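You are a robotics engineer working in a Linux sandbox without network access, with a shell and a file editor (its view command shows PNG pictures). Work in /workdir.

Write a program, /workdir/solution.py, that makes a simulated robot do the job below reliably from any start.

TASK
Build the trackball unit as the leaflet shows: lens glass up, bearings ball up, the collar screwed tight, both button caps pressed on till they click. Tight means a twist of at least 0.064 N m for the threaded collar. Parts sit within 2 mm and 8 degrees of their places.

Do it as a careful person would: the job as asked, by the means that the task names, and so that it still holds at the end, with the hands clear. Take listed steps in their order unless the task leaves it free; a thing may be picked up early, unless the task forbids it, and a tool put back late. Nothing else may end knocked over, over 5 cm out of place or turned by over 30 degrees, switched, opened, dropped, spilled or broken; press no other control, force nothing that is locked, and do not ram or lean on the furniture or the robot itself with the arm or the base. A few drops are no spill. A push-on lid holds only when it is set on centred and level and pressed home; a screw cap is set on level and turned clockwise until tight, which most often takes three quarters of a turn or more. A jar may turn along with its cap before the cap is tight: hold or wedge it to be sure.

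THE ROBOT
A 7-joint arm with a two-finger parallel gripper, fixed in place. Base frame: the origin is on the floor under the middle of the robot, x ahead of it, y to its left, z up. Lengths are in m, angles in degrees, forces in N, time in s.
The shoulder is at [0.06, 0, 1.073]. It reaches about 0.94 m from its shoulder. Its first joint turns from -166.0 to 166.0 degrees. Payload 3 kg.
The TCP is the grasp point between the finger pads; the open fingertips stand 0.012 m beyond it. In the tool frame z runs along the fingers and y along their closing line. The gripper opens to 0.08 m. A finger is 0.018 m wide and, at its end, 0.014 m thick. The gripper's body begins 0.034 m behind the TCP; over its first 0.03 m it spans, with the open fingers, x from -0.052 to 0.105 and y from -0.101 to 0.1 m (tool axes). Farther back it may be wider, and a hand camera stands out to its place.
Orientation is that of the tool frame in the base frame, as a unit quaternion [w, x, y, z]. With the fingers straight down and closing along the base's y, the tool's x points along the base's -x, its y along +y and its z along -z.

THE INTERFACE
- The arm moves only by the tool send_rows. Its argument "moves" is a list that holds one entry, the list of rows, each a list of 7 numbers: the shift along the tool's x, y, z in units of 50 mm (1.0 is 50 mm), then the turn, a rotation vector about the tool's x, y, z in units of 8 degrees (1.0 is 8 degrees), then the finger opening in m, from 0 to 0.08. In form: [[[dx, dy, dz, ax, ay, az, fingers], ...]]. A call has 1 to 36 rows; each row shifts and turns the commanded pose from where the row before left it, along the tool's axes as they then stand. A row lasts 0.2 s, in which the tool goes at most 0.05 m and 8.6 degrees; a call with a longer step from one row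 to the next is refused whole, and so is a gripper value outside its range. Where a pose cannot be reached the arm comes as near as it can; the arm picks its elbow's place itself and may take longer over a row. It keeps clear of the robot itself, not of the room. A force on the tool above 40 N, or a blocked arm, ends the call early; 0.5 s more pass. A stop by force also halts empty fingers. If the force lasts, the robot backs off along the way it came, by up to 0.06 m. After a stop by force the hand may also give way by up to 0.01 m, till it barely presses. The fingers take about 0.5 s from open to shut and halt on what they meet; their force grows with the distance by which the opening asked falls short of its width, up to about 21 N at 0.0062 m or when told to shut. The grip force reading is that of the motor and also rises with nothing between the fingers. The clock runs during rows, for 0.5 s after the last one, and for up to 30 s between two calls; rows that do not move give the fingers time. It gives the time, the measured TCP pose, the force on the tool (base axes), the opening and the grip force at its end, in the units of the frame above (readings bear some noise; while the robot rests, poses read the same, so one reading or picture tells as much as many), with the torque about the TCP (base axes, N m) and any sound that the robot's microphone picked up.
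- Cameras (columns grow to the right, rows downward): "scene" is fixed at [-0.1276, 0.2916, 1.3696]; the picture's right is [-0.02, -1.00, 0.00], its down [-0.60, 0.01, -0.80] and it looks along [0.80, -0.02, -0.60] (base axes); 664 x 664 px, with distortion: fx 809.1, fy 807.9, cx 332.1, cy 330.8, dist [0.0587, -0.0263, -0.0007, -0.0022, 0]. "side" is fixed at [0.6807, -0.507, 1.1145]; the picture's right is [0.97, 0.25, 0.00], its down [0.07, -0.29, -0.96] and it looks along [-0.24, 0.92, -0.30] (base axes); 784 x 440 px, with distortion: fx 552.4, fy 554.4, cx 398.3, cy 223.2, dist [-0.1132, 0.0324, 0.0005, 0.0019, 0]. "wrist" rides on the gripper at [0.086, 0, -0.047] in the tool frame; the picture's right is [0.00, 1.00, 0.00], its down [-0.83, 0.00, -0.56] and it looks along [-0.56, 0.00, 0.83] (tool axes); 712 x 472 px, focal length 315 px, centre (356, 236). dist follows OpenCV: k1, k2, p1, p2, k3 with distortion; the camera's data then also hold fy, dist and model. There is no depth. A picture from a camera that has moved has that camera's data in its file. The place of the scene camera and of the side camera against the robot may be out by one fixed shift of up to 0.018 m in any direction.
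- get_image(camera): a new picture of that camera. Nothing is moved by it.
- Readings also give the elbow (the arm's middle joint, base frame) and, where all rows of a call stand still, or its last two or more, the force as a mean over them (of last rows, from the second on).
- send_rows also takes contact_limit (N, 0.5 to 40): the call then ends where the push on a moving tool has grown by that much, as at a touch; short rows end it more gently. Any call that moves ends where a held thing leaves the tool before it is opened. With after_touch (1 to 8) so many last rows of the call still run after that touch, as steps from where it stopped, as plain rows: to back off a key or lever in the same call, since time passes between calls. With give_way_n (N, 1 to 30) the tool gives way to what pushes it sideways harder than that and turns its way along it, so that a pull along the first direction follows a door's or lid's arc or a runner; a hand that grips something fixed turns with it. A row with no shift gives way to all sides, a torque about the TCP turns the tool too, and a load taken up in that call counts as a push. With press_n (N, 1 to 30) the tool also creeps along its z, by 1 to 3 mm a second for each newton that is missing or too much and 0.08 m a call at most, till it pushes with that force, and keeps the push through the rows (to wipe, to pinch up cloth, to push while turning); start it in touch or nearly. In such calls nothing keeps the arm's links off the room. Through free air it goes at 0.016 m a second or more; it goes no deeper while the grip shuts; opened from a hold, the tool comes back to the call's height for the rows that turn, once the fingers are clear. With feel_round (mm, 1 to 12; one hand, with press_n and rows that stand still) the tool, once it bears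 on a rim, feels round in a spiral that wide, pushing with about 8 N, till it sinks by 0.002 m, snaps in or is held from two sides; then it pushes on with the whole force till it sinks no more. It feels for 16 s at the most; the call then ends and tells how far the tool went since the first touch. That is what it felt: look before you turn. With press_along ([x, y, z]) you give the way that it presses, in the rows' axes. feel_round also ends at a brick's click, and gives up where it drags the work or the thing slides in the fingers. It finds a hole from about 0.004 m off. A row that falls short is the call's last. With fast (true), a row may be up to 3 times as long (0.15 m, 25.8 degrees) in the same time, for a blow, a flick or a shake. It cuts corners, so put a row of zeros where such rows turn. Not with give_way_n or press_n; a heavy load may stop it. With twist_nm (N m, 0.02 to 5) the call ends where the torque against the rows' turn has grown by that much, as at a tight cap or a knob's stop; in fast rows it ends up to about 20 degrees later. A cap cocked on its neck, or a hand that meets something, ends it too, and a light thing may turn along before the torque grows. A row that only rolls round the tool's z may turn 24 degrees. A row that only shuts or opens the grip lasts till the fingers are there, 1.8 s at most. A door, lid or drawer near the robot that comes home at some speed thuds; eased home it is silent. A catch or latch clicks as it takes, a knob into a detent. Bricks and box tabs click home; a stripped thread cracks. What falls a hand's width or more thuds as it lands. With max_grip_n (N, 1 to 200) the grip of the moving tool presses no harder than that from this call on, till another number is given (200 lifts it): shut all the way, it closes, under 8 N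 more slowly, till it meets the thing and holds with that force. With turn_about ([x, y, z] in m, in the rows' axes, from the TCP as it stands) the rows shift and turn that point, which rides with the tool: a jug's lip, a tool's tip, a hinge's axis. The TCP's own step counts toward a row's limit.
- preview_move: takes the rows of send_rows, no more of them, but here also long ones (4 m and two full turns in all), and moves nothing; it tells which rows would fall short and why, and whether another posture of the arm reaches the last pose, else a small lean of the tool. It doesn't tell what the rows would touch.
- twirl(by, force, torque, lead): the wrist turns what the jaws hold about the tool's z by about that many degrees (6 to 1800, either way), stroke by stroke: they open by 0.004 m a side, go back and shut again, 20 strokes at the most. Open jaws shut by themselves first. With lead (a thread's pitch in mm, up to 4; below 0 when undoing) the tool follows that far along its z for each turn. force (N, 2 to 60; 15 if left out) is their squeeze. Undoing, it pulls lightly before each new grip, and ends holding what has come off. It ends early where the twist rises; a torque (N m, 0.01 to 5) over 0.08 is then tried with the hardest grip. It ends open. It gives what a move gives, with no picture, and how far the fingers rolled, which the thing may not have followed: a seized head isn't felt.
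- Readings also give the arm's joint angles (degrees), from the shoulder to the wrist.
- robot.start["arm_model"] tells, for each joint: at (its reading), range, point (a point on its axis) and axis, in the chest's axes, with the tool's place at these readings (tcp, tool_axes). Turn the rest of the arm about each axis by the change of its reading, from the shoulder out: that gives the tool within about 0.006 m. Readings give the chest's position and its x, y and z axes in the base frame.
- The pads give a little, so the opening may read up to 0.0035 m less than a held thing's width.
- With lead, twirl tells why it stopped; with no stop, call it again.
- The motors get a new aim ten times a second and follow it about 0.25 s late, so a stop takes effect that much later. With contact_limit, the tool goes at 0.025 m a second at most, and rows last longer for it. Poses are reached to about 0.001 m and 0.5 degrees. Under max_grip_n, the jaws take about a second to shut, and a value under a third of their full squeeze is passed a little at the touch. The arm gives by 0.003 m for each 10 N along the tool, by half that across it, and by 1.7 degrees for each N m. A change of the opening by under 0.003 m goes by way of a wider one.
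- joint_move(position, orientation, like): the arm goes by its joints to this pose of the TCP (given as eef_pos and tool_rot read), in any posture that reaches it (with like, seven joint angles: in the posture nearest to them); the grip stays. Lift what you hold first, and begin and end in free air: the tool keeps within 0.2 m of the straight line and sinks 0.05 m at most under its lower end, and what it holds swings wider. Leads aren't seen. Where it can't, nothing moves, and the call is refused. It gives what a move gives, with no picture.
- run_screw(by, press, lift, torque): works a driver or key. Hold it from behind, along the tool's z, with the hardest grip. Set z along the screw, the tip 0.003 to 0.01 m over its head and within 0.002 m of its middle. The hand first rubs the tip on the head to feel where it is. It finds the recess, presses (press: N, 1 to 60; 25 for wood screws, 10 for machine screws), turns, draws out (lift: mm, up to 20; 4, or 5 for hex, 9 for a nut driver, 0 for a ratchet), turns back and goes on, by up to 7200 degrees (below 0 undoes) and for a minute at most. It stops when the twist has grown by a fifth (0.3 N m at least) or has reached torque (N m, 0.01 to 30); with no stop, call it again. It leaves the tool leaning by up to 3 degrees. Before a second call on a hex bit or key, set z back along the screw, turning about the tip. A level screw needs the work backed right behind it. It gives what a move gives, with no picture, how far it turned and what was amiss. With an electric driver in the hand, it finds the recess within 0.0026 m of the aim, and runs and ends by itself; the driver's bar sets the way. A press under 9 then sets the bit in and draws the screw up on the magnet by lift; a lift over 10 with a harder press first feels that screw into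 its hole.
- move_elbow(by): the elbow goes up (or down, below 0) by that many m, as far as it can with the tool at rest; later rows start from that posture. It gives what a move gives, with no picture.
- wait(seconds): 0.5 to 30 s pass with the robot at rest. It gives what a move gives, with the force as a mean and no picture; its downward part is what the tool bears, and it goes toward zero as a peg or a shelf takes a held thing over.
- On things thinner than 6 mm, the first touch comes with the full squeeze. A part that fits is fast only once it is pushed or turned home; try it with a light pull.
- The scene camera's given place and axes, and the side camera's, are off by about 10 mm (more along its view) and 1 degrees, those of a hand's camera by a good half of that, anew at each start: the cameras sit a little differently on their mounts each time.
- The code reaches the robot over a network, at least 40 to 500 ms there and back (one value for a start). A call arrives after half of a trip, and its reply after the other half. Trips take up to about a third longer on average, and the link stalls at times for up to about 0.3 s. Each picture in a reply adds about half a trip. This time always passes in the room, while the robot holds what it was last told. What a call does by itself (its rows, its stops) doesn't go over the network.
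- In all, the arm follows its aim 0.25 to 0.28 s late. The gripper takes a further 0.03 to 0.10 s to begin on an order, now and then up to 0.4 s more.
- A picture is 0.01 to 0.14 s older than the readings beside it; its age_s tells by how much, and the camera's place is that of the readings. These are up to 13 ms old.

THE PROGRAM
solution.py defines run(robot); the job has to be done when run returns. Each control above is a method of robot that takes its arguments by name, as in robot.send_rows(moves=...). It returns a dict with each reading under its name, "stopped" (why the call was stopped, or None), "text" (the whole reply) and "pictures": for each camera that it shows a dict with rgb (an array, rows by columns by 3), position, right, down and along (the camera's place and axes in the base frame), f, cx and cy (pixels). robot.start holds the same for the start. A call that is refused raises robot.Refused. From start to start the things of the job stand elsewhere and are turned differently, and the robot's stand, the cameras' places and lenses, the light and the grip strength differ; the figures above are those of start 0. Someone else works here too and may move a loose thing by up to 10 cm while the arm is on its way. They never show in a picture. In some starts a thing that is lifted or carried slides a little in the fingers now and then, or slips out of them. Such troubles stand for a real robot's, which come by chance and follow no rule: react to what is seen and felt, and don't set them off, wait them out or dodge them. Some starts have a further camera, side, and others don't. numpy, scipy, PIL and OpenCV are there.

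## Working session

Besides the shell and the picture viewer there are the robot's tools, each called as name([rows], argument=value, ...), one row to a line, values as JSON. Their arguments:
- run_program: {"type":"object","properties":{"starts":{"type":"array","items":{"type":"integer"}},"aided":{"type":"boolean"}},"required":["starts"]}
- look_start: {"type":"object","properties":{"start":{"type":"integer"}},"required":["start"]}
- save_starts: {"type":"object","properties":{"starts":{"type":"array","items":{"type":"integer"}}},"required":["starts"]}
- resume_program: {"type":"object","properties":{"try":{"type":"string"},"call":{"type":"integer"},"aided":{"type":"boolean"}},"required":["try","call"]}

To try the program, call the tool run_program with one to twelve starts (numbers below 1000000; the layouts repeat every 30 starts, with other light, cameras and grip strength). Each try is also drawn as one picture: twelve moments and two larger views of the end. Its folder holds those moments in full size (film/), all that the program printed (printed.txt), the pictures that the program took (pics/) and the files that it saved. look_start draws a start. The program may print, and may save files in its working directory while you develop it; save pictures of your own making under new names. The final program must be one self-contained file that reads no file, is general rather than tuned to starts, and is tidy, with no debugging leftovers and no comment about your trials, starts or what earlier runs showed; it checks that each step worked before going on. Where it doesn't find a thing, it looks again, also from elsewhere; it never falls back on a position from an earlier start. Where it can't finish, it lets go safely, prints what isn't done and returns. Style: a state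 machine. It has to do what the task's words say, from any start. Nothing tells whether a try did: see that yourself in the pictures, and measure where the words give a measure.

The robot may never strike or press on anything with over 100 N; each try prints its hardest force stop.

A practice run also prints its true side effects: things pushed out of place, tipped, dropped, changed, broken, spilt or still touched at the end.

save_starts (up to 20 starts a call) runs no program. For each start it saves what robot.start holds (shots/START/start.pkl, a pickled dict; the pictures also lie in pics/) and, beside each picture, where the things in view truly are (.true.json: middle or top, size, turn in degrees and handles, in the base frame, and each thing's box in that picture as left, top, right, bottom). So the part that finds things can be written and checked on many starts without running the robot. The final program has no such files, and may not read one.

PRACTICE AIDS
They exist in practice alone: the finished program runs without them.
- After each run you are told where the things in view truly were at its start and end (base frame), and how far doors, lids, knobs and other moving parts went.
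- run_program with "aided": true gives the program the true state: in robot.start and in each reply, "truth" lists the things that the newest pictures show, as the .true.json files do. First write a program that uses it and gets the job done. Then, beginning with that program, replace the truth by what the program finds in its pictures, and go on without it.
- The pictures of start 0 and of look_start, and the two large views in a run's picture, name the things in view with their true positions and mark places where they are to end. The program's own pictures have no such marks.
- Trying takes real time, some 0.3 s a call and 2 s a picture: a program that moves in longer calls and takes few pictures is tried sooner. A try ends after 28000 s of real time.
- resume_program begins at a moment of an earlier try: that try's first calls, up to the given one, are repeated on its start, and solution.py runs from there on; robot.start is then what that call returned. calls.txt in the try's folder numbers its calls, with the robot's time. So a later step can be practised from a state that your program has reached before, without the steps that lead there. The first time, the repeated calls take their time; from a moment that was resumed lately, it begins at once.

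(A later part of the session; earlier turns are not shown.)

```bash
cd /workdir; cat src/00_head.py src/05_shapes.py src/10_arm.py src/20_view.py
```

```text
"""Builds the trackball unit that the leaflet shows.

Lengths are in millimetres and angles in degrees; only class Arm and class View talk in metres.
"""
import itertools
from contextlib import suppress
from dataclasses import dataclass, field, replace
from functools import cached_property, partial

import cv2
import numpy as np
from scipy import ndimage
from scipy.optimize import least_squares
from scipy.spatial.transform import Rotation

UP = np.array([0.0, 0.0, 1.0])
SHOULDER = np.array([60.0, 0.0, 1073.0])
NOMINAL_TABLE = 740.0


class Trouble(Exception):
    """A step did not work; the state machine looks again and decides what to do."""


# ---------------------------------------------------------------- geometry

def rot_z(angle):
    c, s = np.cos(np.radians(angle)), np.sin(np.radians(angle))
    return np.array([[c, -s, 0], [s, c, 0], [0, 0, 1]])


def rot_y(angle):
    c, s = np.cos(np.radians(angle)), np.sin(np.radians(angle))
    return np.array([[c, 0, s], [0, 1, 0], [-s, 0, c]])


def polar(radius, angle, z=0.0):
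    return rot_z(angle) @ [radius, 0, z]


def bearing_of(vector):
    return np.degrees(np.arctan2(vector[1], vector[0]))


def azimuth(point):
    return bearing_of(point - SHOULDER)


def around_robot(radius, angle, z):
    return SHOULDER * [1, 1, 0] + polar(radius, angle, z)


def wrap(angle, low=-180.0, period=360.0):
    return (angle - low) % period + low


def flat(vector):
    """Horizontal length."""
    return np.hypot(vector[..., 0], vector[..., 1])


@dataclass(frozen=True)
class Pose:
    """A tool pose: fingers down, turned by yaw, the camera's side lifted by pitch."""
    p: np.ndarray
    yaw: float
    pitch: float = 0.0

    @property
    def R(self):
        return rot_z(self.yaw) @ np.diag([-1.0, 1.0, -1.0]) @ rot_y(self.pitch)

    def shifted(self, by):
        return replace(self, p=self.p + by)

    def at_height(self, z):
        return replace(self, p=np.array([self.p[0], self.p[1], z]))

    def turned(self, angle, pivot):
        return Pose(pivot + rot_z(angle) @ (self.p - pivot), self.yaw + angle, self.pitch)

    def unwound(self):
        """The same pose with its yaw in the range that the last joint covers."""
        ahead = azimuth(self.p)
        return replace(self, yaw=ahead + wrap(self.yaw - ahead, -135))

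    def towards(self, other, share):
        return Pose(self.p + share * (other.p - self.p), self.yaw + share * (other.yaw - self.yaw),
                    self.pitch + share * (other.pitch - self.pitch))

    def steps_to(self, other, shift, turn):
        count = max(np.linalg.norm(other.p - self.p) / shift,
                    np.hypot(other.yaw - self.yaw, other.pitch - self.pitch) / turn, 1)
        count = int(np.ceil(count - 1e-6))
        return [self.towards(other, (i + 1) / count) for i in range(count)]

    def spare_reach(self):
        """How much farther the arm could stretch; negative where the pose is out of reach."""
        if not -108 <= self.yaw - azimuth(self.p) <= 198:
            return -100.0
        along = self.R[:, 2]
        flange = self.p - 207 * along
        outward = flange - SHOULDER
        outward -= along * (outward @ along)
        wrist = flange - 88 * outward / np.linalg.norm(outward)
        return 719 - np.linalg.norm(wrist - SHOULDER)


# ---------------------------------------------------------------- shapes

def circle(radius, z, at=(0, 0), count=36):
    angles = np.arange(count) * 2 * np.pi / count
    return np.c_[at[0] + radius * np.cos(angles), at[1] + radius * np.sin(angles), np.full(count, z)]


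def lathe(*profile, at=(0, 0)):
    """Points of a body of revolution with these (radius, z) rings."""
    return np.vstack([circle(radius, z, at) for radius, z in profile])


def sphere(radius, z):
    return lathe(*[(radius * np.cos(a), z + radius * np.sin(a)) for a in np.radians(np.arange(-85, 90, 10))])


def slab(half_x, half_y, corner, *profile):
    """Points of a rounded rectangle with these (inset, z) rings."""
    rings = []
    for inset, z in profile:
        arc = circle(corner - inset, z)
        rings.append(arc + np.sign(arc.round(6)) * [half_x - corner, half_y - corner, 0])
    return np.vstack(rings)


def box(x, y, z):
    return np.array(list(itertools.product(x, y, z)), float)


def finger_bodies(opening):
    """Convex pieces of the two fingers in the tool frame."""
    inner = opening / 2
    tip = box((-9, 9), (inner - 1, inner + 14.5), (12, -8))
    shank = np.vstack([box((-9, 9), (inner + 3, inner + 16), (10,)),
                       box((-10.5, 10.5), (inner + 9, inner + 27), (-40,))])
    return [piece * [1, side, 1] for piece in (tip, shank) for side in (1, -1)]


# Edge contrasts: weights on red, green and blue by which the inside exceeds the outside.
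BRIGHT = np.array([0.3, 0.6, 0.1])
DARK = -BRIGHT
WARM = np.array([1.0, 0.0, -1.0])
AMBER = np.array([0.4, 0.0, -1.0])
RED = np.array([0.3, -0.9, -0.1])
COLD = np.array([-0.7, -0.3, 0.0])


@dataclass(eq=False)
class Kind:
    """A sort of thing, with its origin in the middle of its underside."""
    name: str
    bodies: list            # convex pieces that it is made of
    outline: list           # (convex piece, contrast) pairs whose edges show: the body, then marks on top
    colour: object = None   # test on (level, redness, blueness)
    count: int = 1
    knob: tuple = None      # height and radius of a mirror ball on it, which shows no steady edge

    @cached_property
    def points(self):
        return np.vstack(self.bodies)

    @cached_property
    def height(self):
        return self.points[:, 2].max()

    @cached_property
    def half(self):
        return self.points[:, :2].max(0)

    @cached_property
    def prisms(self):
        """Its pieces as upright prisms with round corners: (middle, half size, corner radius)."""
        prisms = []
        for body in self.bodies:
            middle, half = (body.max(0) + body.min(0)) / 2, np.ptp(body, axis=0) / 2
            corner = (half[:2].sum() - abs(body - middle)[:, :2].sum(1).max()) / (2 - np.sqrt(2))
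            prisms.append((middle, half, min(corner, *half[:2])))
        return prisms


def simple_kind(name, body, contrast, colour, marks=(), count=1):
    return Kind(name, [body], [(body, contrast), *marks], colour, count)


def ivory(level, red, blue):
    """Warm white, judged against the light that falls round it."""
    around = cv2.resize(ndimage.median_filter(level[6::12, 6::12], 13), level.shape[::-1])
    return (level > 1.15 * np.clip(around, 0.65, 1)) & (abs(blue + 0.06) < 0.045) & (abs(red - 0.04) < 0.04)


PINS = [polar(17.5, angle) for angle in (30, 150)]
POCKETS = [polar(13, angle) for angle in (90, 210, 330)]
SWITCHES = [polar(47, angle) for angle in (0, 180)]
PLATE_TOP, BOSS_TOP, PIN_TOP, TRAY_FLOOR, BOARD_STAND = 16.0, 24.0, 35.0, 4.0, 13.0

PLATE = slab(64, 38, 16, (6, 0), (0, 3.2), (0, 14), (1.5, PLATE_TOP))
HOUSINGS = [box((-3.83, 3.83), (-9.83, 9.83), (PLATE_TOP, 22.2)) + at for at in SWITCHES]
PLUNGERS = [box((-1.47, 1.47), (-6.97, -3.03), (22.5, 23.0)) + at for at in SWITCHES]
BOSS = lathe((23, PLATE_TOP), (23, BOSS_TOP))
FOOT = Kind("foot", [PLATE, *HOUSINGS, BOSS, *[lathe((2, BOSS_TOP), (2, PIN_TOP), at=at) for at in PINS]],
            [(PLATE, DARK), *[(body, DARK) for body in HOUSINGS], *[(body, BRIGHT) for body in PLUNGERS]])
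TRAY = Kind("tray", [slab(90, 75, 7, (0, 0), (0, 13))], [(slab(90, 75, 7, (1.5, 12.5)), BRIGHT)])
STAND = Kind("board stand", [lathe((16, 0), (16, BOARD_STAND - TRAY_FLOOR))], [])
LEAFLET_LEAN = np.tan(np.radians(30))
LEAFLET_FACE = np.array([[x, y, z] for x in (-210, 210) for y, z in ((2, 3.5), (150, 260))], float)
LEAFLET = Kind("leaflet", [np.vstack([LEAFLET_FACE, box((-210, 210), (-1, 196), (0,))])], [(LEAFLET_FACE, BRIGHT)])

BOARD = simple_kind("board", lathe((22, 0), (22, 1.6)), COLD,
                    lambda level, red, blue: (blue > 0.3) & (red < -0.1),
                    [(circle(3.3, 1.6, at), WARM) for at in PINS])
CARRIER = simple_kind("carrier", lathe((22, 0), (22, 14)), WARM,
                      lambda level, red, blue: (abs(blue + 0.2) < 0.1) & (abs(red - 0.09) < 0.08) & (level > 0.4),
                      [(circle(6.11, 14), DARK), *[(circle(5.11, 14, at), DARK) for at in POCKETS],
                       *[(circle(2.18, 14, at), DARK) for at in PINS]])
LENS = simple_kind("lens", lathe((5.7, 0), (5.9, 1), (5.9, 13)), DARK,
                   lambda level, red, blue: (red > -0.55) & ((level < 0.36) | (red < -0.15) & (blue < 0.25)),
                   [(circle(4.27, 13), BRIGHT)])
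BEARING = Kind("bearing", [np.vstack([lathe((5, 0), (5, 11.5)), sphere(3, 13)])],
               [(lathe((4.65, 0), (4.97, 0.4), (4.97, 10.6), (3.35, 12.05)), AMBER), (circle(2.86, 12.1), -WARM)],
               lambda level, red, blue: (blue < -0.27) & (abs(red - 0.18) < 0.17), count=3, knob=(13, 3.5))
BALL = Kind("ball", [sphere(17, 17)], [(sphere(16.7, 17), RED)], lambda level, red, blue: (red > 0.6) & (blue > -0.25))
COLLAR = simple_kind("collar", lathe((27, 0), (27.1, 30), (26.3, 36), (23.9, 44), (19.4, 52)), COLD,
                     lambda level, red, blue: (red < -0.45) & (blue < 0.27))
CAP_BODY = slab(9.85, 19.8, 4.1, (0, 0), (0, 10.5), (0.4, 11.4), (1.3, 11.85))
ORANGE_CAP = simple_kind("orange cap", CAP_BODY, AMBER, lambda level, red, blue: (red > 0.4) & (blue < -0.3))
WHITE_CAP = simple_kind("white cap", CAP_BODY, 4 * WARM + 0.3 * BRIGHT, ivory, [(slab(9.85, 19.8, 4.1, (0.3, 11.2)), BRIGHT)])
PARTS = (BOARD, COLLAR, BALL, CARRIER, ORANGE_CAP, WHITE_CAP, BEARING, LENS)
CAPS, SMALL, KEYED = (ORANGE_CAP, WHITE_CAP), (LENS, BEARING), (BOARD, CARRIER, ORANGE_CAP, WHITE_CAP)


@dataclass(eq=False)
class Thing:
    kind: Kind
    p: np.ndarray
    R: np.ndarray = field(default_factory=lambda: np.eye(3))
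    score: float = 0.0
    sunk: float = -np.inf   # level below which it is out of sight

    @property
    def yaw(self):
        return bearing_of(self.R[:, 0])

    @property
    def tilt(self):
        return np.degrees(np.arccos(np.clip(self.R[2, 2], -1, 1)))

    @property
    def middle(self):
        return self.at(UP * self.kind.height / 2)

    @property
    def bottom(self):
        return self.at(self.kind.points)[:, 2].min()

    @property
    def top(self):
        return self.at(self.kind.points)[:, 2].max()

    @property
    def bodies(self):
        return [self.at(body) for body in self.kind.bodies]

    def at(self, local):
        return local @ self.R.T + self.p

    def local(self, points):
        return (points - self.p) @ self.R

    def within(self, origin, axes):
        """This thing as seen from a frame."""
        return replace(self, p=(self.p - origin) @ axes, R=axes.T @ self.R)

    def carried(self, origin, axes):
        """The reverse of within."""
        return replace(self, p=origin + axes @ self.p, R=axes @ self.R)

    def moved(self, shift=0.0, turn=np.eye(3)):
        """Shifted, and turned about its middle."""
        return replace(self, p=self.middle + shift + turn @ (self.p - self.middle), R=turn @ self.R)


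def resting(kind, xy, floor, R):
    """A thing with its middle over xy that rests on this level."""
    thing = Thing(kind, np.zeros(3), R)
    return thing.moved(np.array([*(xy[:2] - thing.middle[:2]), floor - thing.bottom]))


# ---------------------------------------------------------------- the arm

LIGHT_TOUCH = 1.4   # N


class Arm:
    """Sends rows and keeps track of the pose that the arm was last told to take."""

    def __init__(self, robot):
        self.robot = robot
        self.reply = robot.start
        self.opening = 80.0
        self.squeeze = 200
        self.clicked = False
        self.aim = self.measured()
        self.aim_axes = self.axes

    @property
    def p(self):
        return 1000 * np.array(self.reply["eef_pos"])

    @property
    def axes(self):
        w, x, y, z = self.reply["tool_rot"]
        return Rotation.from_quat([x, y, z, w]).as_matrix()

    @property
    def width(self):
        return 1000 * self.reply["grip_width"]

    @property
    def force(self):
        return np.array(self.reply.get("mean force", self.reply["wrist_force"]))

    @property
    def twist(self):
        """The torque against a clockwise turn, in N m."""
        return self.reply["wrist_torque"][2]

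    def measured(self):
        axes = self.axes
        yaw = bearing_of(axes[:, 1]) - 90
        return Pose(self.p, yaw, np.degrees(np.arctan2(axes[2, 0], -axes[2, 2]))).unwound()

    def send(self, rows, **options):
        """Runs the rows; returns why they were stopped, or None."""
        for first in range(0, len(rows), 36):
            batch = [[float(value) for value in row] for row in rows[first:first + 36]]
            self.reply = self.robot.send_rows(moves=[batch], max_grip_n=self.squeeze, **options)
            self.clicked |= any(word in str(self.reply.get("heard")) for word in ("snap", "click"))
            if self.reply["stopped"]:
                return self.reply["stopped"]
        return None

    def move(self, *poses, shift=40, turn=8, rest=0, **options):
        """Goes through the poses in straight lines; returns why it was stopped, or None."""
        rows = []
        for goal in poses:
            for pose in self.aim.steps_to(goal, shift, turn):
                step = self.aim_axes.T @ (pose.p - self.aim.p) / 50
                twist = Rotation.from_matrix(self.aim_axes.T @ pose.R).as_rotvec(degrees=True) / 8
                rows.append([*step, *twist, self.opening / 1000])
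                self.aim, self.aim_axes = pose, pose.R
        stopped = self.send(rows + [[0] * 6 + [self.opening / 1000]] * rest, **options)
        if stopped:
            self.aim_here()
        return stopped

    def glide(self, *poses, **options):
        """A move that should meet nothing."""
        stopped = self.move(*poses, **options)
        if stopped:
            raise Trouble(stopped)

    def roll(self, angle, pace, **options):
        """Turns about the tool's own axis, clockwise as seen from above; returns why it was stopped, or None."""
        count = int(np.ceil(abs(angle) / pace))
        stopped = self.send([[0, 0, 0, 0, 0, angle / count / 8, self.opening / 1000]] * count, **options) if count else None
        self.aim_here()
        return stopped

    def aim_here(self):
        self.aim, self.aim_axes = self.measured(), self.axes

    def settle(self, goal, within):
        """Comes down onto a pose, and again with the miss allowed for, until it is hit closely or something is felt."""
        self.glide(goal.shifted(4 * UP), rest=2)
        miss = 0.3 * (self.p - self.aim.p) * [1, 1, 0]
        for _ in range(5):
            self.glide(goal.shifted(2.5 * UP - miss), goal.shifted(-miss), rest=2)
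            if flat(self.p - goal.p) < within or self.force[2] > LIGHT_TOUCH:
                return
            miss += 0.7 * (self.p - goal.p)

    def lower(self, z, limit):
        """Goes straight down to z, or until it touches something; returns whether it touched."""
        return bool(self.move(self.aim.shifted(UP * (z - self.p[2])), shift=2.5, contact_limit=limit))

    def rise_to(self, z):
        self.glide(self.aim.shifted(UP * max(0, z - self.p[2])), shift=8, rest=2)

    def grip(self, opening, squeeze=None):
        self.opening = float(np.clip(opening, 0, 80))
        self.squeeze = squeeze or self.squeeze
        self.send([[0] * 6 + [self.opening / 1000]])


# ---------------------------------------------------------------- the hand camera

CAMERA_PLACE = np.array([85.8, 0.0, -47.2])
CAMERA_AXES = rot_y(-34.234) @ rot_z(90)
MOUNT_SPREAD = np.array([6, 6, 8, 0.7, 0.7, 0.7])


@dataclass
class Optics:
    """What all pictures of the hand camera share."""
    mount: np.ndarray = field(default_factory=lambda: np.zeros(6))  # error of its seat: shift, turn
    table_colour: np.ndarray = field(default_factory=lambda: np.full(3, 128.0))


class View:
    """A picture of the hand camera."""

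    def __init__(self, picture, optics, opening):
        self.rgb = np.ascontiguousarray(picture["rgb"])
        self.focal = picture["f"]
        self.centre = np.array([picture["cx"], picture["cy"]])
        self.given_place = 1000 * np.asarray(picture["position"], float)
        self.given_axes = Rotation.from_matrix(
            np.array([picture["right"], picture["down"], picture["along"]]).T).as_matrix()
        self.tool_axes = self.given_axes @ CAMERA_AXES.T
        self.tcp = self.given_place - self.tool_axes @ CAMERA_PLACE
        self.optics = optics
        self.opening = opening
        self.masks = {}

    @cached_property
    def tone(self):
        """The picture with the table's colour scaled to 1."""
        return (self.rgb / self.optics.table_colour).astype(np.float32)

    @cached_property
    def linear(self):
        return self.tone ** 2.2

    @cached_property
    def colours(self):
        """Brightness, and how much redder and bluer than the table each pixel is."""
        red, green, blue = cv2.split(cv2.GaussianBlur(self.tone, (0, 0), 0.7) + 0.02)
        return green, np.log(red / green), np.log(blue / green)

    def mask_of(self, kind):
        if kind not in self.masks:
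            self.masks[kind] = kind.colour(*self.colours)
        return self.masks[kind]

    def camera(self, mount=None):
        mount = self.optics.mount if mount is None else mount
        turn = cv2.Rodrigues(np.radians(mount[3:]))[0]
        return self.given_place + self.given_axes @ mount[:3], self.given_axes @ turn

    def project(self, points, mount=None):
        place, axes = self.camera(mount)
        local = (points - place) @ axes
        return local[..., :2] / np.maximum(local[..., 2:], 1.0) * self.focal + self.centre

    def rays(self, pixels, mount=None):
        place, axes = self.camera(mount)
        local = (np.asarray(pixels, float) - self.centre) / self.focal
        rays = np.concatenate([local, np.ones_like(local[..., :1])], -1) @ axes.T
        return place, rays / np.linalg.norm(rays, axis=-1, keepdims=True)

    def on_level(self, pixels, z):
        place, rays = self.rays(pixels)
        return place + rays * ((z - place[2]) / np.minimum(rays[..., 2:], -0.02))

    def cover(self, bodies, grow=0):
        """Mask of the pixels that these convex bodies cover."""
        mask = np.zeros(self.rgb.shape[:2], np.uint8)
        place, axes = self.camera()
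        for points in bodies:
            points = points[(points - place) @ axes[:, 2] > 5]
            if len(points) > 2:
                hull = cv2.convexHull(np.clip(self.project(points), -4000, 4000).astype(np.float32))
                cv2.fillConvexPoly(mask, np.round(hull * 8).astype(np.int32), 1, shift=3)
        if grow:
            mask = cv2.dilate(mask, np.ones((2 * grow + 1, 2 * grow + 1), np.uint8))
        return mask > 0

    def open_pixels(self, bodies=()):
        """Mask of the pixels that neither the fingers nor these bodies (a list, or a function of the view) hide."""
        fingers = [part @ self.tool_axes.T + self.tcp for part in finger_bodies(self.opening)]
        mask = ~self.cover([*fingers, *(bodies(self) if callable(bodies) else bodies)], grow=2)
        mask[:2] = mask[-2:] = mask[:, :2] = mask[:, -2:] = False
        return mask


def sample(image, pixels, smooth=cv2.INTER_LINEAR):
    """The image at these pixel positions; zero outside it."""
    grid = pixels.reshape(len(pixels), -1, 2).astype(np.float32)
    values = cv2.remap(image.astype(np.float32, copy=False), grid[..., 0], grid[..., 1], smooth)
    return values.reshape(pixels.shape[:-1] + image.shape[2:])


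def matched_features(views):
    """Pixel pairs that show the same spot: (first view, second view, pixels, pixels)."""
    sift = cv2.SIFT_create(1500, contrastThreshold=0.02, enable_precise_upscale=True)
    found = []
    for view in views:
        grey = cv2.cvtColor(view.rgb, cv2.COLOR_RGB2GRAY)
        points, codes = sift.detectAndCompute(grey, None)
        found.append((np.array([point.pt for point in points]), codes))
    pairs = []
    for i, j in itertools.combinations(range(len(views)), 2):
        if min(len(found[i][0]), len(found[j][0])) < 2:
            continue
        best = [(a.queryIdx, a.trainIdx) for a, b in cv2.BFMatcher().knnMatch(found[i][1], found[j][1], k=2)
                if a.distance < 0.75 * b.distance]
        if best:
            first, second = np.array(best).T
            pairs.append((views[i], views[j], found[i][0][first], found[j][0][second]))
    return pairs


def triangulate(pairs, mount):
    """The points where the paired rays meet, their miss in pixels, and which of them can be real."""
    points, misses, real = [], [], []
    for first, second, pixels_a, pixels_b in pairs:
        (from_a, a), (from_b, b) = first.rays(pixels_a, mount), second.rays(pixels_b, mount)
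        normal = np.cross(a, b)
        square = np.maximum((normal ** 2).sum(1), 1e-9)
        along_a = (np.cross(from_b - from_a, b) * normal).sum(1) / square
        along_b = (np.cross(from_b - from_a, a) * normal).sum(1) / square
        points.append((from_a + a * along_a[:, None] + from_b + b * along_b[:, None]) / 2)
        gap = normal @ (from_b - from_a) / np.sqrt(square)
        misses.append(gap * first.focal / np.hypot(along_a, along_b))
        real.append((square > 0.01) & (np.minimum(along_a, along_b) > 140) & (np.maximum(along_a, along_b) < 900))
    return np.vstack(points), np.concatenate(misses), np.concatenate(real)


def calibrate_on_features(views, mount):
    """Sets mount so that the views agree; returns the spots of the scene that they agree on."""
    pairs = matched_features(views)
    if not pairs:
        return np.zeros((0, 3))
    for tolerance in (25, 8, 3, 1.5):
        _, miss, real = triangulate(pairs, mount)
        used = real & (abs(miss) < tolerance)

        def residuals(trial):
            return np.r_[triangulate(pairs, trial)[1][used], 0.4 * trial / MOUNT_SPREAD]

        mount[:] = least_squares(residuals, mount, loss="cauchy", f_scale=tolerance / 4).x
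    points, miss, real = triangulate(pairs, mount)
    return points[real & (abs(miss) < 1)]
```

```bash
cd /workdir; cat src/25_fit.py src/30_find.py
```

```text
# ---------------------------------------------------------------- fitting outlines to edges

def silhouette(view, body, spacing):
    """Points along the outline of a convex body, with their outward normals in the picture."""
    pixels = view.project(body)
    first = cv2.convexHull(pixels.astype(np.float32), returnPoints=False).ravel()
    second = np.roll(first, -1)
    sides = pixels[second] - pixels[first]
    lengths = np.maximum(np.linalg.norm(sides, axis=1), 1e-9)
    ends = np.cumsum(lengths)
    count = int(np.clip(ends[-1] / spacing, 12, 160))
    marks = (np.arange(count) + 0.5) * ends[-1] / count
    side = np.searchsorted(ends, marks)
    back = ((ends[side] - marks) / lengths[side])[:, None]
    normals = np.c_[sides[:, 1], -sides[:, 0]] / lengths[:, None]
    normals *= np.sign((normals * (pixels[first] - pixels[first].mean(0))).sum(1))[:, None]
    return body[first[side]] * back + body[second[side]] * (1 - back), normals[side]


def nearest_edges(view, pixels, normals, contrast, reach):
    """How far along each normal the edge lies, and how clear it is (0 to 1)."""
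    steps = np.arange(-reach - 1, reach + 1.01, 0.25)
    line = pixels[:, None] + steps[:, None] * normals[:, None]
    beside = 0.7 * normals[:, None, ::-1] * [1, -1]
    profile = sum(sample(view.linear, line + k * beside, cv2.INTER_CUBIC) for k in (-1, 0, 1)) / 3
    slope = -4 * ndimage.gaussian_filter1d((profile * contrast[:, None]).sum(2), 2.5, axis=1, order=1)
    clarity = slope / (ndimage.gaussian_filter1d(profile.mean(2), 4, axis=1) + 0.03)
    peaks = (slope >= np.roll(slope, 1, 1)) & (slope >= np.roll(slope, -1, 1))
    peaks[:, :3] = peaks[:, -3:] = False
    merit = peaks * np.sqrt(np.maximum(clarity, 0) * np.maximum(slope, 0)) * np.exp(-0.8 * (steps / reach) ** 2)
    rows, best = np.arange(len(pixels)), np.clip(merit.argmax(1), 1, len(steps) - 2)
    before, peak, after = (slope[rows, best + k] for k in (-1, 0, 1))
    offsets = steps[best] + np.clip((before - after) / np.minimum(before - 2 * peak + after, -1e-9) / 8, -0.25, 0.25)
    return offsets, (merit[rows, best] > 0) * np.clip(clarity[rows, best] / 0.08 - 0.25, 0, 1)


def edge_evidence(view, thing, visible, reach):
    """Visible outline points of a thing: (points, normals, offsets of the edges, their clarity)."""
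    eye = view.camera()[0]
    top_shows = (eye - thing.middle) @ thing.R[:, 2] > 10
    found = [(*silhouette(view, thing.at(body), 2.5), contrast)
             for body, contrast in thing.kind.outline[:None if top_shows else 1]]
    points, normals = (np.vstack([entry[k] for entry in found]) for k in (0, 1))
    contrast = np.vstack([np.tile(entry[2], (len(entry[0]), 1)) for entry in found])
    pixels = view.project(points)
    shown = (sample(visible, pixels) > 0.99) & (points[:, 2] > thing.sunk)
    if thing.kind.knob:
        to_knob = thing.at(UP * thing.kind.knob[0]) - points
        to_eye = (eye - points) / np.linalg.norm(eye - points, axis=1, keepdims=True)
        shown &= ((to_knob * to_eye).sum(1) < 1) | (np.linalg.norm(np.cross(to_knob, to_eye), axis=1) > thing.kind.knob[1])
    if not shown.any():
        return np.zeros((0, 3)), np.zeros((0, 2)), np.zeros(0), np.zeros(0)
    return points[shown], normals[shown], *nearest_edges(view, pixels[shown], normals[shown], contrast[shown], reach)


def freedoms(shifts=(), turns=()):
    """Ways in which a thing may differ from its guess, each as long as it is likely to go."""
    return np.array([[*shift, 0, 0, 0] for shift in shifts] + [[0, 0, 0, *turn] for turn in turns], float)


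ON_LEVEL = freedoms([(20, 0, 0), (0, 20, 0)], [(0, 0, 20)])
UPRIGHT = freedoms(20 * np.eye(3), [(0, 0, 20)])
ANYHOW = freedoms(20 * np.eye(3), 20 * np.eye(3))


def displaced(thing, motion):
    return thing.moved(motion[:3], cv2.Rodrigues(np.radians(motion[3:]))[0])


def edge_equations(view, thing, visible, reach, ways, with_mount=False):
    """Linear equations that pull the outline onto its edges, with robust weights."""
    points, normals, offsets, clarity = edge_evidence(view, thing, visible, reach)
    pixels = view.project(points)
    columns = [view.project(points + 1e-3 * (way[:3] + np.cross(np.radians(way[3:]), points - thing.middle)))
               for way in ways]
    if with_mount:
        columns += [view.project(points, view.optics.mount + 1e-3 * way) for way in np.diag(MOUNT_SPREAD)]
    slopes = np.array([((column - pixels) * normals).sum(1) * 1e3 for column in columns]).T
    return slopes, offsets, clarity


def robust_step(slopes, offsets, clarity, gone, scale):
    """Least-squares step that discounts stray edges; gone is how far the unknowns are from their guess."""
    step = np.zeros(len(gone))
    for width in (3 * scale, scale, scale, scale):
        weights = clarity / (1 + ((offsets - slopes @ step) / width) ** 2)
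        step = np.linalg.solve((slopes.T * weights) @ slopes + np.eye(len(gone)), (slopes.T * weights) @ offsets - gone)
    return step


def fit(views, guess, ways=ON_LEVEL, reaches=(5, 3, 2, 2), hidden_by=()):
    """Moves a thing until its outline lies on the edges; its score is the share that then does."""
    if not views:
        return replace(guess, score=0.0)
    masks = [view.open_pixels(hidden_by) for view in views]
    thing, gone = guess, np.zeros(len(ways))
    for reach in reaches:
        equations = [edge_equations(view, thing, mask, reach, ways) for view, mask in zip(views, masks)]
        gone = gone + robust_step(*map(np.concatenate, zip(*equations)), gone, max(0.3, reach / 6))
        thing = displaced(guess, gone @ ways)
    evidence = [edge_evidence(view, thing, mask, 2)[2:] for view, mask in zip(views, masks)]
    offsets, clarity = map(np.concatenate, zip(*evidence))
    return replace(thing, score=(clarity * np.exp(-(offsets / 0.9) ** 2)).sum() / max(len(offsets), 12))


def best_fit(views, guesses, **options):
    return max((fit(views, guess, **options) for guess in guesses), key=lambda thing: thing.score)


def calibrate_on_edges(views, things, hidden_by):
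    """Refines the camera's seat together with these upright things; returns the things."""
    mount, things, size = views[0].optics.mount, list(things), len(UPRIGHT)
    for reach in (5, 4, 3, 2, 2, 2):
        equations = []
        for view, (k, thing) in itertools.product(views, enumerate(things)):
            mask = view.open_pixels(hidden_by(view, thing))
            slopes, offsets, clarity = edge_equations(view, thing, mask, reach, UPRIGHT, with_mount=True)
            wide = np.zeros((len(slopes), size * len(things) + 6))
            wide[:, size * k:size * (k + 1)], wide[:, -6:] = slopes[:, :size], slopes[:, size:]
            equations.append((wide, offsets, clarity))
        gone = np.r_[np.zeros(size * len(things)), mount / MOUNT_SPREAD]
        step = robust_step(*map(np.concatenate, zip(*equations)), gone, max(0.3, reach / 6))
        things = [displaced(thing, way @ UPRIGHT) for thing, way in zip(things, step[:-6].reshape(-1, size))]
        mount += step[-6:] * MOUNT_SPREAD
    return things


# ---------------------------------------------------------------- finding things

def work_heading(picture):
    """The direction in which a fixed camera sees the coloured parts, or None."""
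    hue, purity, value = cv2.split(cv2.cvtColor(cv2.GaussianBlur(picture["rgb"], (3, 3), 0), cv2.COLOR_RGB2HSV))
    blue = (hue > 100) & (hue < 125) & (purity > 130) & (value > 45)
    red = ((hue < 4) | (hue > 172)) & (purity > 150) & (value > 70)
    orange = (hue > 6) & (hue < 16) & (purity > 160) & (value > 100)
    place, headings = 1000 * np.asarray(picture["position"]), []
    for rows, columns in map(np.nonzero, (blue, red, orange)):
        rays = np.c_[columns - picture["cx"], rows - picture["cy"], np.full(len(rows), picture["f"])]
        rays = rays @ np.array([picture["right"], picture["down"], picture["along"]])
        spots = place + rays * (NOMINAL_TABLE - place[2]) / np.minimum(rays[:, 2:], -1) - SHOULDER
        spots = spots[abs(flat(spots) - 720) < 380]
        if len(spots) > 20:
            headings.append(np.median(bearing_of(spots.T)))
    return np.mean(headings) if headings else None


def commonest_colour(views):
    """The colour of the table: the bright grey that fills most of these pictures."""
    pixels = np.vstack([view.rgb[view.open_pixels()][::7] for view in views]).astype(float)
    counts = ndimage.gaussian_filter1d(np.bincount(pixels[:, 1].astype(int), minlength=256) * np.arange(256.0), 5)
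    return np.median(pixels[abs(pixels[:, 1] - counts.argmax()) < 10], axis=0)


def find_leaflet(views, spots, table):
    """The leaflet's stand, from printed spots on its leaning face."""
    spots = spots[(spots[:, 2] > table + 25) & (spots[:, 2] < table + 270) & (flat(spots - SHOULDER) < 1300)]
    if len(spots) < 8:
        return None
    lean, best = LEAFLET_LEAN, np.zeros((0, 3))
    for turn in azimuth(np.median(spots, axis=0)) - 90 + np.arange(-60, 60.0):
        local = spots @ rot_z(turn) - lean * (spots[:, 2:] - table) * [0, 1, 0]
        alike = abs(local[:, None, 1] - local[None, :, 1]) < 3
        if alike.sum(1).max() > len(best):
            yaw, best = turn, local[alike[alike.sum(1).argmax()]]
    if len(best) < 8:
        return None
    leaflet = Thing(LEAFLET, rot_z(yaw) @ [np.median(best[:, 0]), best[:, 1].mean(), table], rot_z(yaw))
    heights = np.arange(10, 150, 5.0)
    inside, outside = (np.vstack([np.c_[np.full_like(heights, side * x), lean * heights, heights] for side in (1, -1)])
                       for x in (208, 212))
    masks = [view.open_pixels() for view in views]

    def side_contrast(guess):
        total = 0
        for view, mask in zip(views, masks):
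            a, b = view.project(guess.at(inside)), view.project(guess.at(outside))
            step = sample(view.colours[0], a) - sample(view.colours[0], b)
            total += (np.clip(step, -0.15, 0.15) * (sample(mask, a) * sample(mask, b) > 0.99)).sum()
        return total

    for shifts in (np.arange(-200, 200, 3), np.arange(-8, 9)):
        leaflet = max((leaflet.moved(shift * leaflet.R[:, 0]) for shift in shifts), key=side_contrast)
        leaflet = fit(views, leaflet, reaches=(5, 3))
    return leaflet


class TopView:
    """The pictures merged into one seen from straight above."""
    CELL = 3.0

    def __init__(self, views, middle, z, hidden_by):
        ticks = np.arange(-540, 540, self.CELL)
        x, y = np.meshgrid(middle[0] + ticks, middle[1] + ticks)
        self.points = np.dstack([x, y, np.full_like(x, z)])
        layers = []
        for view in views:
            pixels = view.project(self.points)
            seen = sample(view.open_pixels(hidden_by), pixels) > 0.99
            layers.append(np.where(seen[..., None], sample(np.dstack(view.colours), pixels), np.inf))
        count = np.isfinite(layers).sum(0)
        median = np.take_along_axis(np.sort(layers, axis=0), count[None] // 2 % len(views), 0)[0]
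        self.level, self.red, self.blue = np.where(count > 0, median, 0).transpose(2, 0, 1)

    def table_mask(self):
        return (abs(self.level - 1) < 0.3) & (abs(self.red) < 0.07) & (abs(self.blue) < 0.07)

    def rectangles(self, kind, floor):
        """Likely places of the foot, which is darker than the table, or the tray, which is paler."""
        grey = (abs(self.red) < 0.08) & (abs(self.blue) < 0.1)
        shade = np.log(np.clip(self.level, 0.6, 1.35))
        inside = np.where(grey & (self.level > 0.3), shade - 3 * self.blue if kind is TRAY else -shade, 0)
        outside = np.where(grey & (self.level > 0), inside, 0.25)
        ticks = np.arange(-44, 45) * self.CELL
        grid, found = np.dstack([*np.meshgrid(ticks, ticks), np.zeros((len(ticks),) * 2)]), []
        for yaw in range(0, 180, 3):
            local = (grid @ rot_z(yaw))[..., :2]
            beyond, sides = abs(local) - kind.half, []
            for axis, side in itertools.product((0, 1), (1, -1)):
                here = (beyond.argmax(2) == axis) & (side * local[..., axis] > 0)
                inner, outer = (here & (abs(beyond.max(2) - offset) < 6) for offset in (-9, 9))
                sides.append(cv2.filter2D(inside.astype(np.float32), -1, inner / inner.sum())
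                             - cv2.filter2D(outside.astype(np.float32), -1, outer / outer.sum()))
            response = (np.mean(sides, axis=0) + 0.5 * np.min(sides, axis=0)) * (flat(self.points - SHOULDER) < 950)
            cell = np.unravel_index(response.argmax(), response.shape)
            found.append((response[cell], resting(kind, self.points[cell], floor, rot_z(yaw))))
        return [thing for _, thing in sorted(found, key=lambda entry: -entry[0])[:4]]


def patches(mask):
    """The outer contours of the patches in a mask."""
    mask = cv2.morphologyEx(mask.astype(np.uint8), cv2.MORPH_CLOSE, np.ones((3, 3), np.uint8))
    contours, links = cv2.findContours(mask, cv2.RETR_CCOMP, cv2.CHAIN_APPROX_NONE)
    return [contour[:, 0] for k, contour in enumerate(contours) if links[0, k, 3] < 0 and len(contour) >= 10]


def lying(heading):
    """The axes of a round part that lies on its side with its top toward this heading."""
    return rot_z(heading) @ rot_y(90)


def hole_pattern_yaw(view, thing):
    """The yaw of the board or the carrier, from its two pin holes."""
    top = 1.6 if thing.kind is BOARD else thing.kind.height
    holes = np.vstack([circle(3.0 if thing.kind is BOARD else 1.0, top, at, 10) for at in PINS])
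    yaws = np.arange(0, 360, 2.0)
    pixels = view.project(np.array([thing.p + holes @ rot_z(yaw).T for yaw in yaws]))
    if thing.kind is BOARD:
        return yaws[sample(view.colours[1], pixels).reshape(len(yaws), 2, -1).mean(2).min(1).argmax()]
    pockets = np.vstack([circle(2.5, top, at, 7) for at in POCKETS])
    more = view.project(np.array([thing.p + pockets @ rot_z(yaw).T for yaw in yaws]))
    return yaws[(sample(view.colours[0], pixels).mean(1) + sample(view.colours[0], more).mean(1)).argmin()]


def round_postures(kind, place, floor):
    return [resting(kind, place, floor, axes) for axes in [np.eye(3), *map(lying, range(0, 360, 45))]]


def postures(view, kind, contour, floor):
    """Guesses of how a thing of this kind may rest where this patch shows."""
    centre = cv2.minAreaRect(contour)[0]
    upright = resting(kind, view.on_level(centre, floor + kind.height / 2), floor, np.eye(3))
    if kind in CAPS:
        level = floor + (11 if kind is WHITE_CAP else 7)
        spots = view.on_level(contour, level)
        long_way = np.linalg.svd(spots - spots.mean(0), full_matrices=False)[2][0]
        return [resting(kind, view.on_level(centre, level), floor, rot_z(bearing_of(long_way) + 90))]
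    if kind in KEYED:
        upright = fit([view], upright, reaches=(4,))
        return [resting(kind, upright.p, floor, rot_z(hole_pattern_yaw(view, upright)))]
    if kind in SMALL:
        return round_postures(kind, view.on_level(centre, floor + 6), floor)
    return [upright]


def patch_match(view, thing, visible):
    """How well a thing's outline is filled by its colour and set off by another; None if it is hidden."""
    body = [thing.at(thing.kind.outline[0][0])]
    inside = view.cover(body)
    if not inside.any() or visible[inside].mean() < 0.6 or not sample(visible, view.project(thing.middle[None]))[0]:
        return None
    mask = view.mask_of(thing.kind)
    rim = view.cover(body, grow=5) & ~view.cover(body, grow=2) & visible
    return min(1, mask[inside & visible].mean() / 0.6) * (1 - mask[rim].sum() / max(rim.sum(), 1))


def sightings(view, kind, floor_under, hidden_by):
    """The things of this kind that one picture seems to show."""
    visible = view.open_pixels(hidden_by)
    for contour in patches(view.mask_of(kind) & visible):
        floor = floor_under(kind, view, contour.mean(0))
        place = view.on_level(contour.mean(0), floor + kind.height / 2)
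        expected = view.project(resting(kind, place, floor, np.eye(3)).at(kind.points)).astype(np.float32)
        share = cv2.contourArea(cv2.convexHull(contour)) / max(cv2.contourArea(cv2.convexHull(expected)), 1)
        if 0.3 < share < 2.2 and flat(place - SHOULDER) < 1000:
            thing = best_fit([view], postures(view, kind, contour, floor), reaches=(3, 2), hidden_by=hidden_by)
            thing.score *= patch_match(view, thing, visible) or 0
            if thing.score > 0.2:
                yield thing


def top_vote(view, thing):
    """Positive where a picture shows the glass of a lens or the ball of a bearing at its top, negative at its bottom."""
    toward = view.camera()[0] - thing.middle
    facing = toward @ thing.R[:, 2] / np.linalg.norm(toward)

    def brightness(points):
        return sample(view.colours[0], view.project(thing.at(points)))

    if thing.kind is LENS:
        glass = np.median(brightness(circle(1.2, 6.5 + 6.5 * np.sign(facing)))) > 0.42
        vote = (1 if glass == (facing > 0) else -1) * max(abs(facing) - 0.25, 0)
    else:
        glitter = brightness(sphere(1.4, 14.2)).std() - brightness(sphere(1.4, -2.2)).std()
        vote = glitter * max(0.5 - abs(facing), 0)
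    return vote / (toward @ toward)


def right_way_up(views, thing, hidden_by):
    """A lens or bearing, turned end for end if the pictures show its top at the other end."""
    if sum(top_vote(view, thing) for view in views if patch_match(view, thing, view.open_pixels(hidden_by))) >= 0:
        return thing
    return replace(thing, p=thing.at(UP * (13 if thing.kind is LENS else 12)), R=thing.R @ rot_y(180))


def agreement(views, thing, hidden_by):
    """How well the better half of the pictures show a thing; None if none has it in sight."""
    matches = [(view, patch_match(view, thing, view.open_pixels(hidden_by))) for view in views]
    scores = sorted(match * fit([view], thing, reaches=(), hidden_by=hidden_by).score
                    for view, match in matches if match is not None)
    return np.mean(scores[-max(2, len(scores) // 2):]) * (1 if len(scores) > 1 else 0.75) if scores else None


def same_spot(thing, other):
    return flat(thing.middle - other.middle) < thing.kind.half.min() + 5


def find_parts(views, kind, floor_under, hidden_by, known=()):
    """The things of this kind that the pictures agree on, the surest first; known ones are looked for in place too."""
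    seen = sorted((thing for view in views for thing in sightings(view, kind, floor_under, hidden_by)),
                  key=lambda thing: -thing.score)
    clusters = [[thing] for thing in known]
    while seen:
        guesses = [thing for thing in seen if same_spot(thing, seen[0])]
        seen = [thing for thing in seen if thing not in guesses]
        if kind in SMALL:
            guesses = round_postures(kind, np.median([thing.middle for thing in guesses], axis=0), guesses[0].bottom)
        clusters.append(guesses)
    masks, fitted, found = [view.open_pixels(hidden_by) for view in views], [], []
    for guesses in clusters:
        showing = [view for view, mask in zip(views, masks) if patch_match(view, guesses[0], mask) is not None]
        leaning = abs(wrap(guesses[0].tilt, -45, 90)) > 1 and len(showing) > 1
        thing = best_fit(showing, guesses, ways=ANYHOW if leaning else ON_LEVEL, reaches=(3, 2, 2), hidden_by=hidden_by)
        fitted.append(replace(thing, score=agreement(showing, thing, hidden_by) or 0))
    for thing in sorted(fitted, key=lambda thing: -thing.score):
        if thing.score > 0.33 and not any(same_spot(thing, other) for other in found):
            found.append(right_way_up(views, thing, hidden_by) if kind in SMALL else thing)
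    return found


def find_tumbled(views, kind, hidden_by):
    """A thing of this kind at any height and in any posture, or None; for parts that have fallen."""
    centres = []
    for view in views:
        found = patches(view.mask_of(kind) & view.open_pixels(hidden_by))
        centres.append([cv2.minAreaRect(patch)[0] for patch in sorted(found, key=len)[-4:]])
    pairs = [(views[i], views[j], np.array([a]), np.array([b])) for i, j in itertools.combinations(range(len(views)), 2)
             for a in centres[i] for b in centres[j]]
    if not pairs:
        return None
    points, misses, _ = triangulate(pairs, None)
    near = np.min([np.linalg.norm(points - view.camera()[0], axis=1) for view in views], axis=0) < 350
    points = points[near & (abs(misses) < 12) & (abs(points[:, 2] - NOMINAL_TABLE - 40) < 42)]
    masks = [view.open_pixels(hidden_by) for view in views]
    leans = [(0, 0), (0, 180), *itertools.product(range(0, 360, 45), (25, 55, 90))]
    spins = {BOARD: range(0, 360, 20), CARRIER: range(0, 360, 20)}.get(kind, range(0, 180, 30) if kind in CAPS else (0,))

    def filled(thing):
        return sum(patch_match(view, thing, mask) or 0 for view, mask in zip(views, masks))

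    def placed(point, axes):
        return Thing(kind, point - axes[:, 2] * kind.height / 2, axes)

    best = None
    for point in sorted(points, key=lambda point: -filled(placed(point, np.eye(3))))[:2]:
        guesses = [placed(point, rot_z(heading) @ rot_y(lean) @ rot_z(spin)) for heading, lean in leans for spin in spins]
        guesses = sorted(guesses, key=lambda guess: -fit(views, guess, UPRIGHT, (6,), hidden_by).score)[:8]
        thing = best_fit(views, guesses, ways=ANYHOW, reaches=(8, 5, 3, 2, 2), hidden_by=hidden_by)
        thing.score = agreement(views, thing, hidden_by) or 0
        if thing.score > (best.score if best else 0.45):
            best = thing
    return right_way_up(views, best, hidden_by) if best and kind in SMALL else best
```

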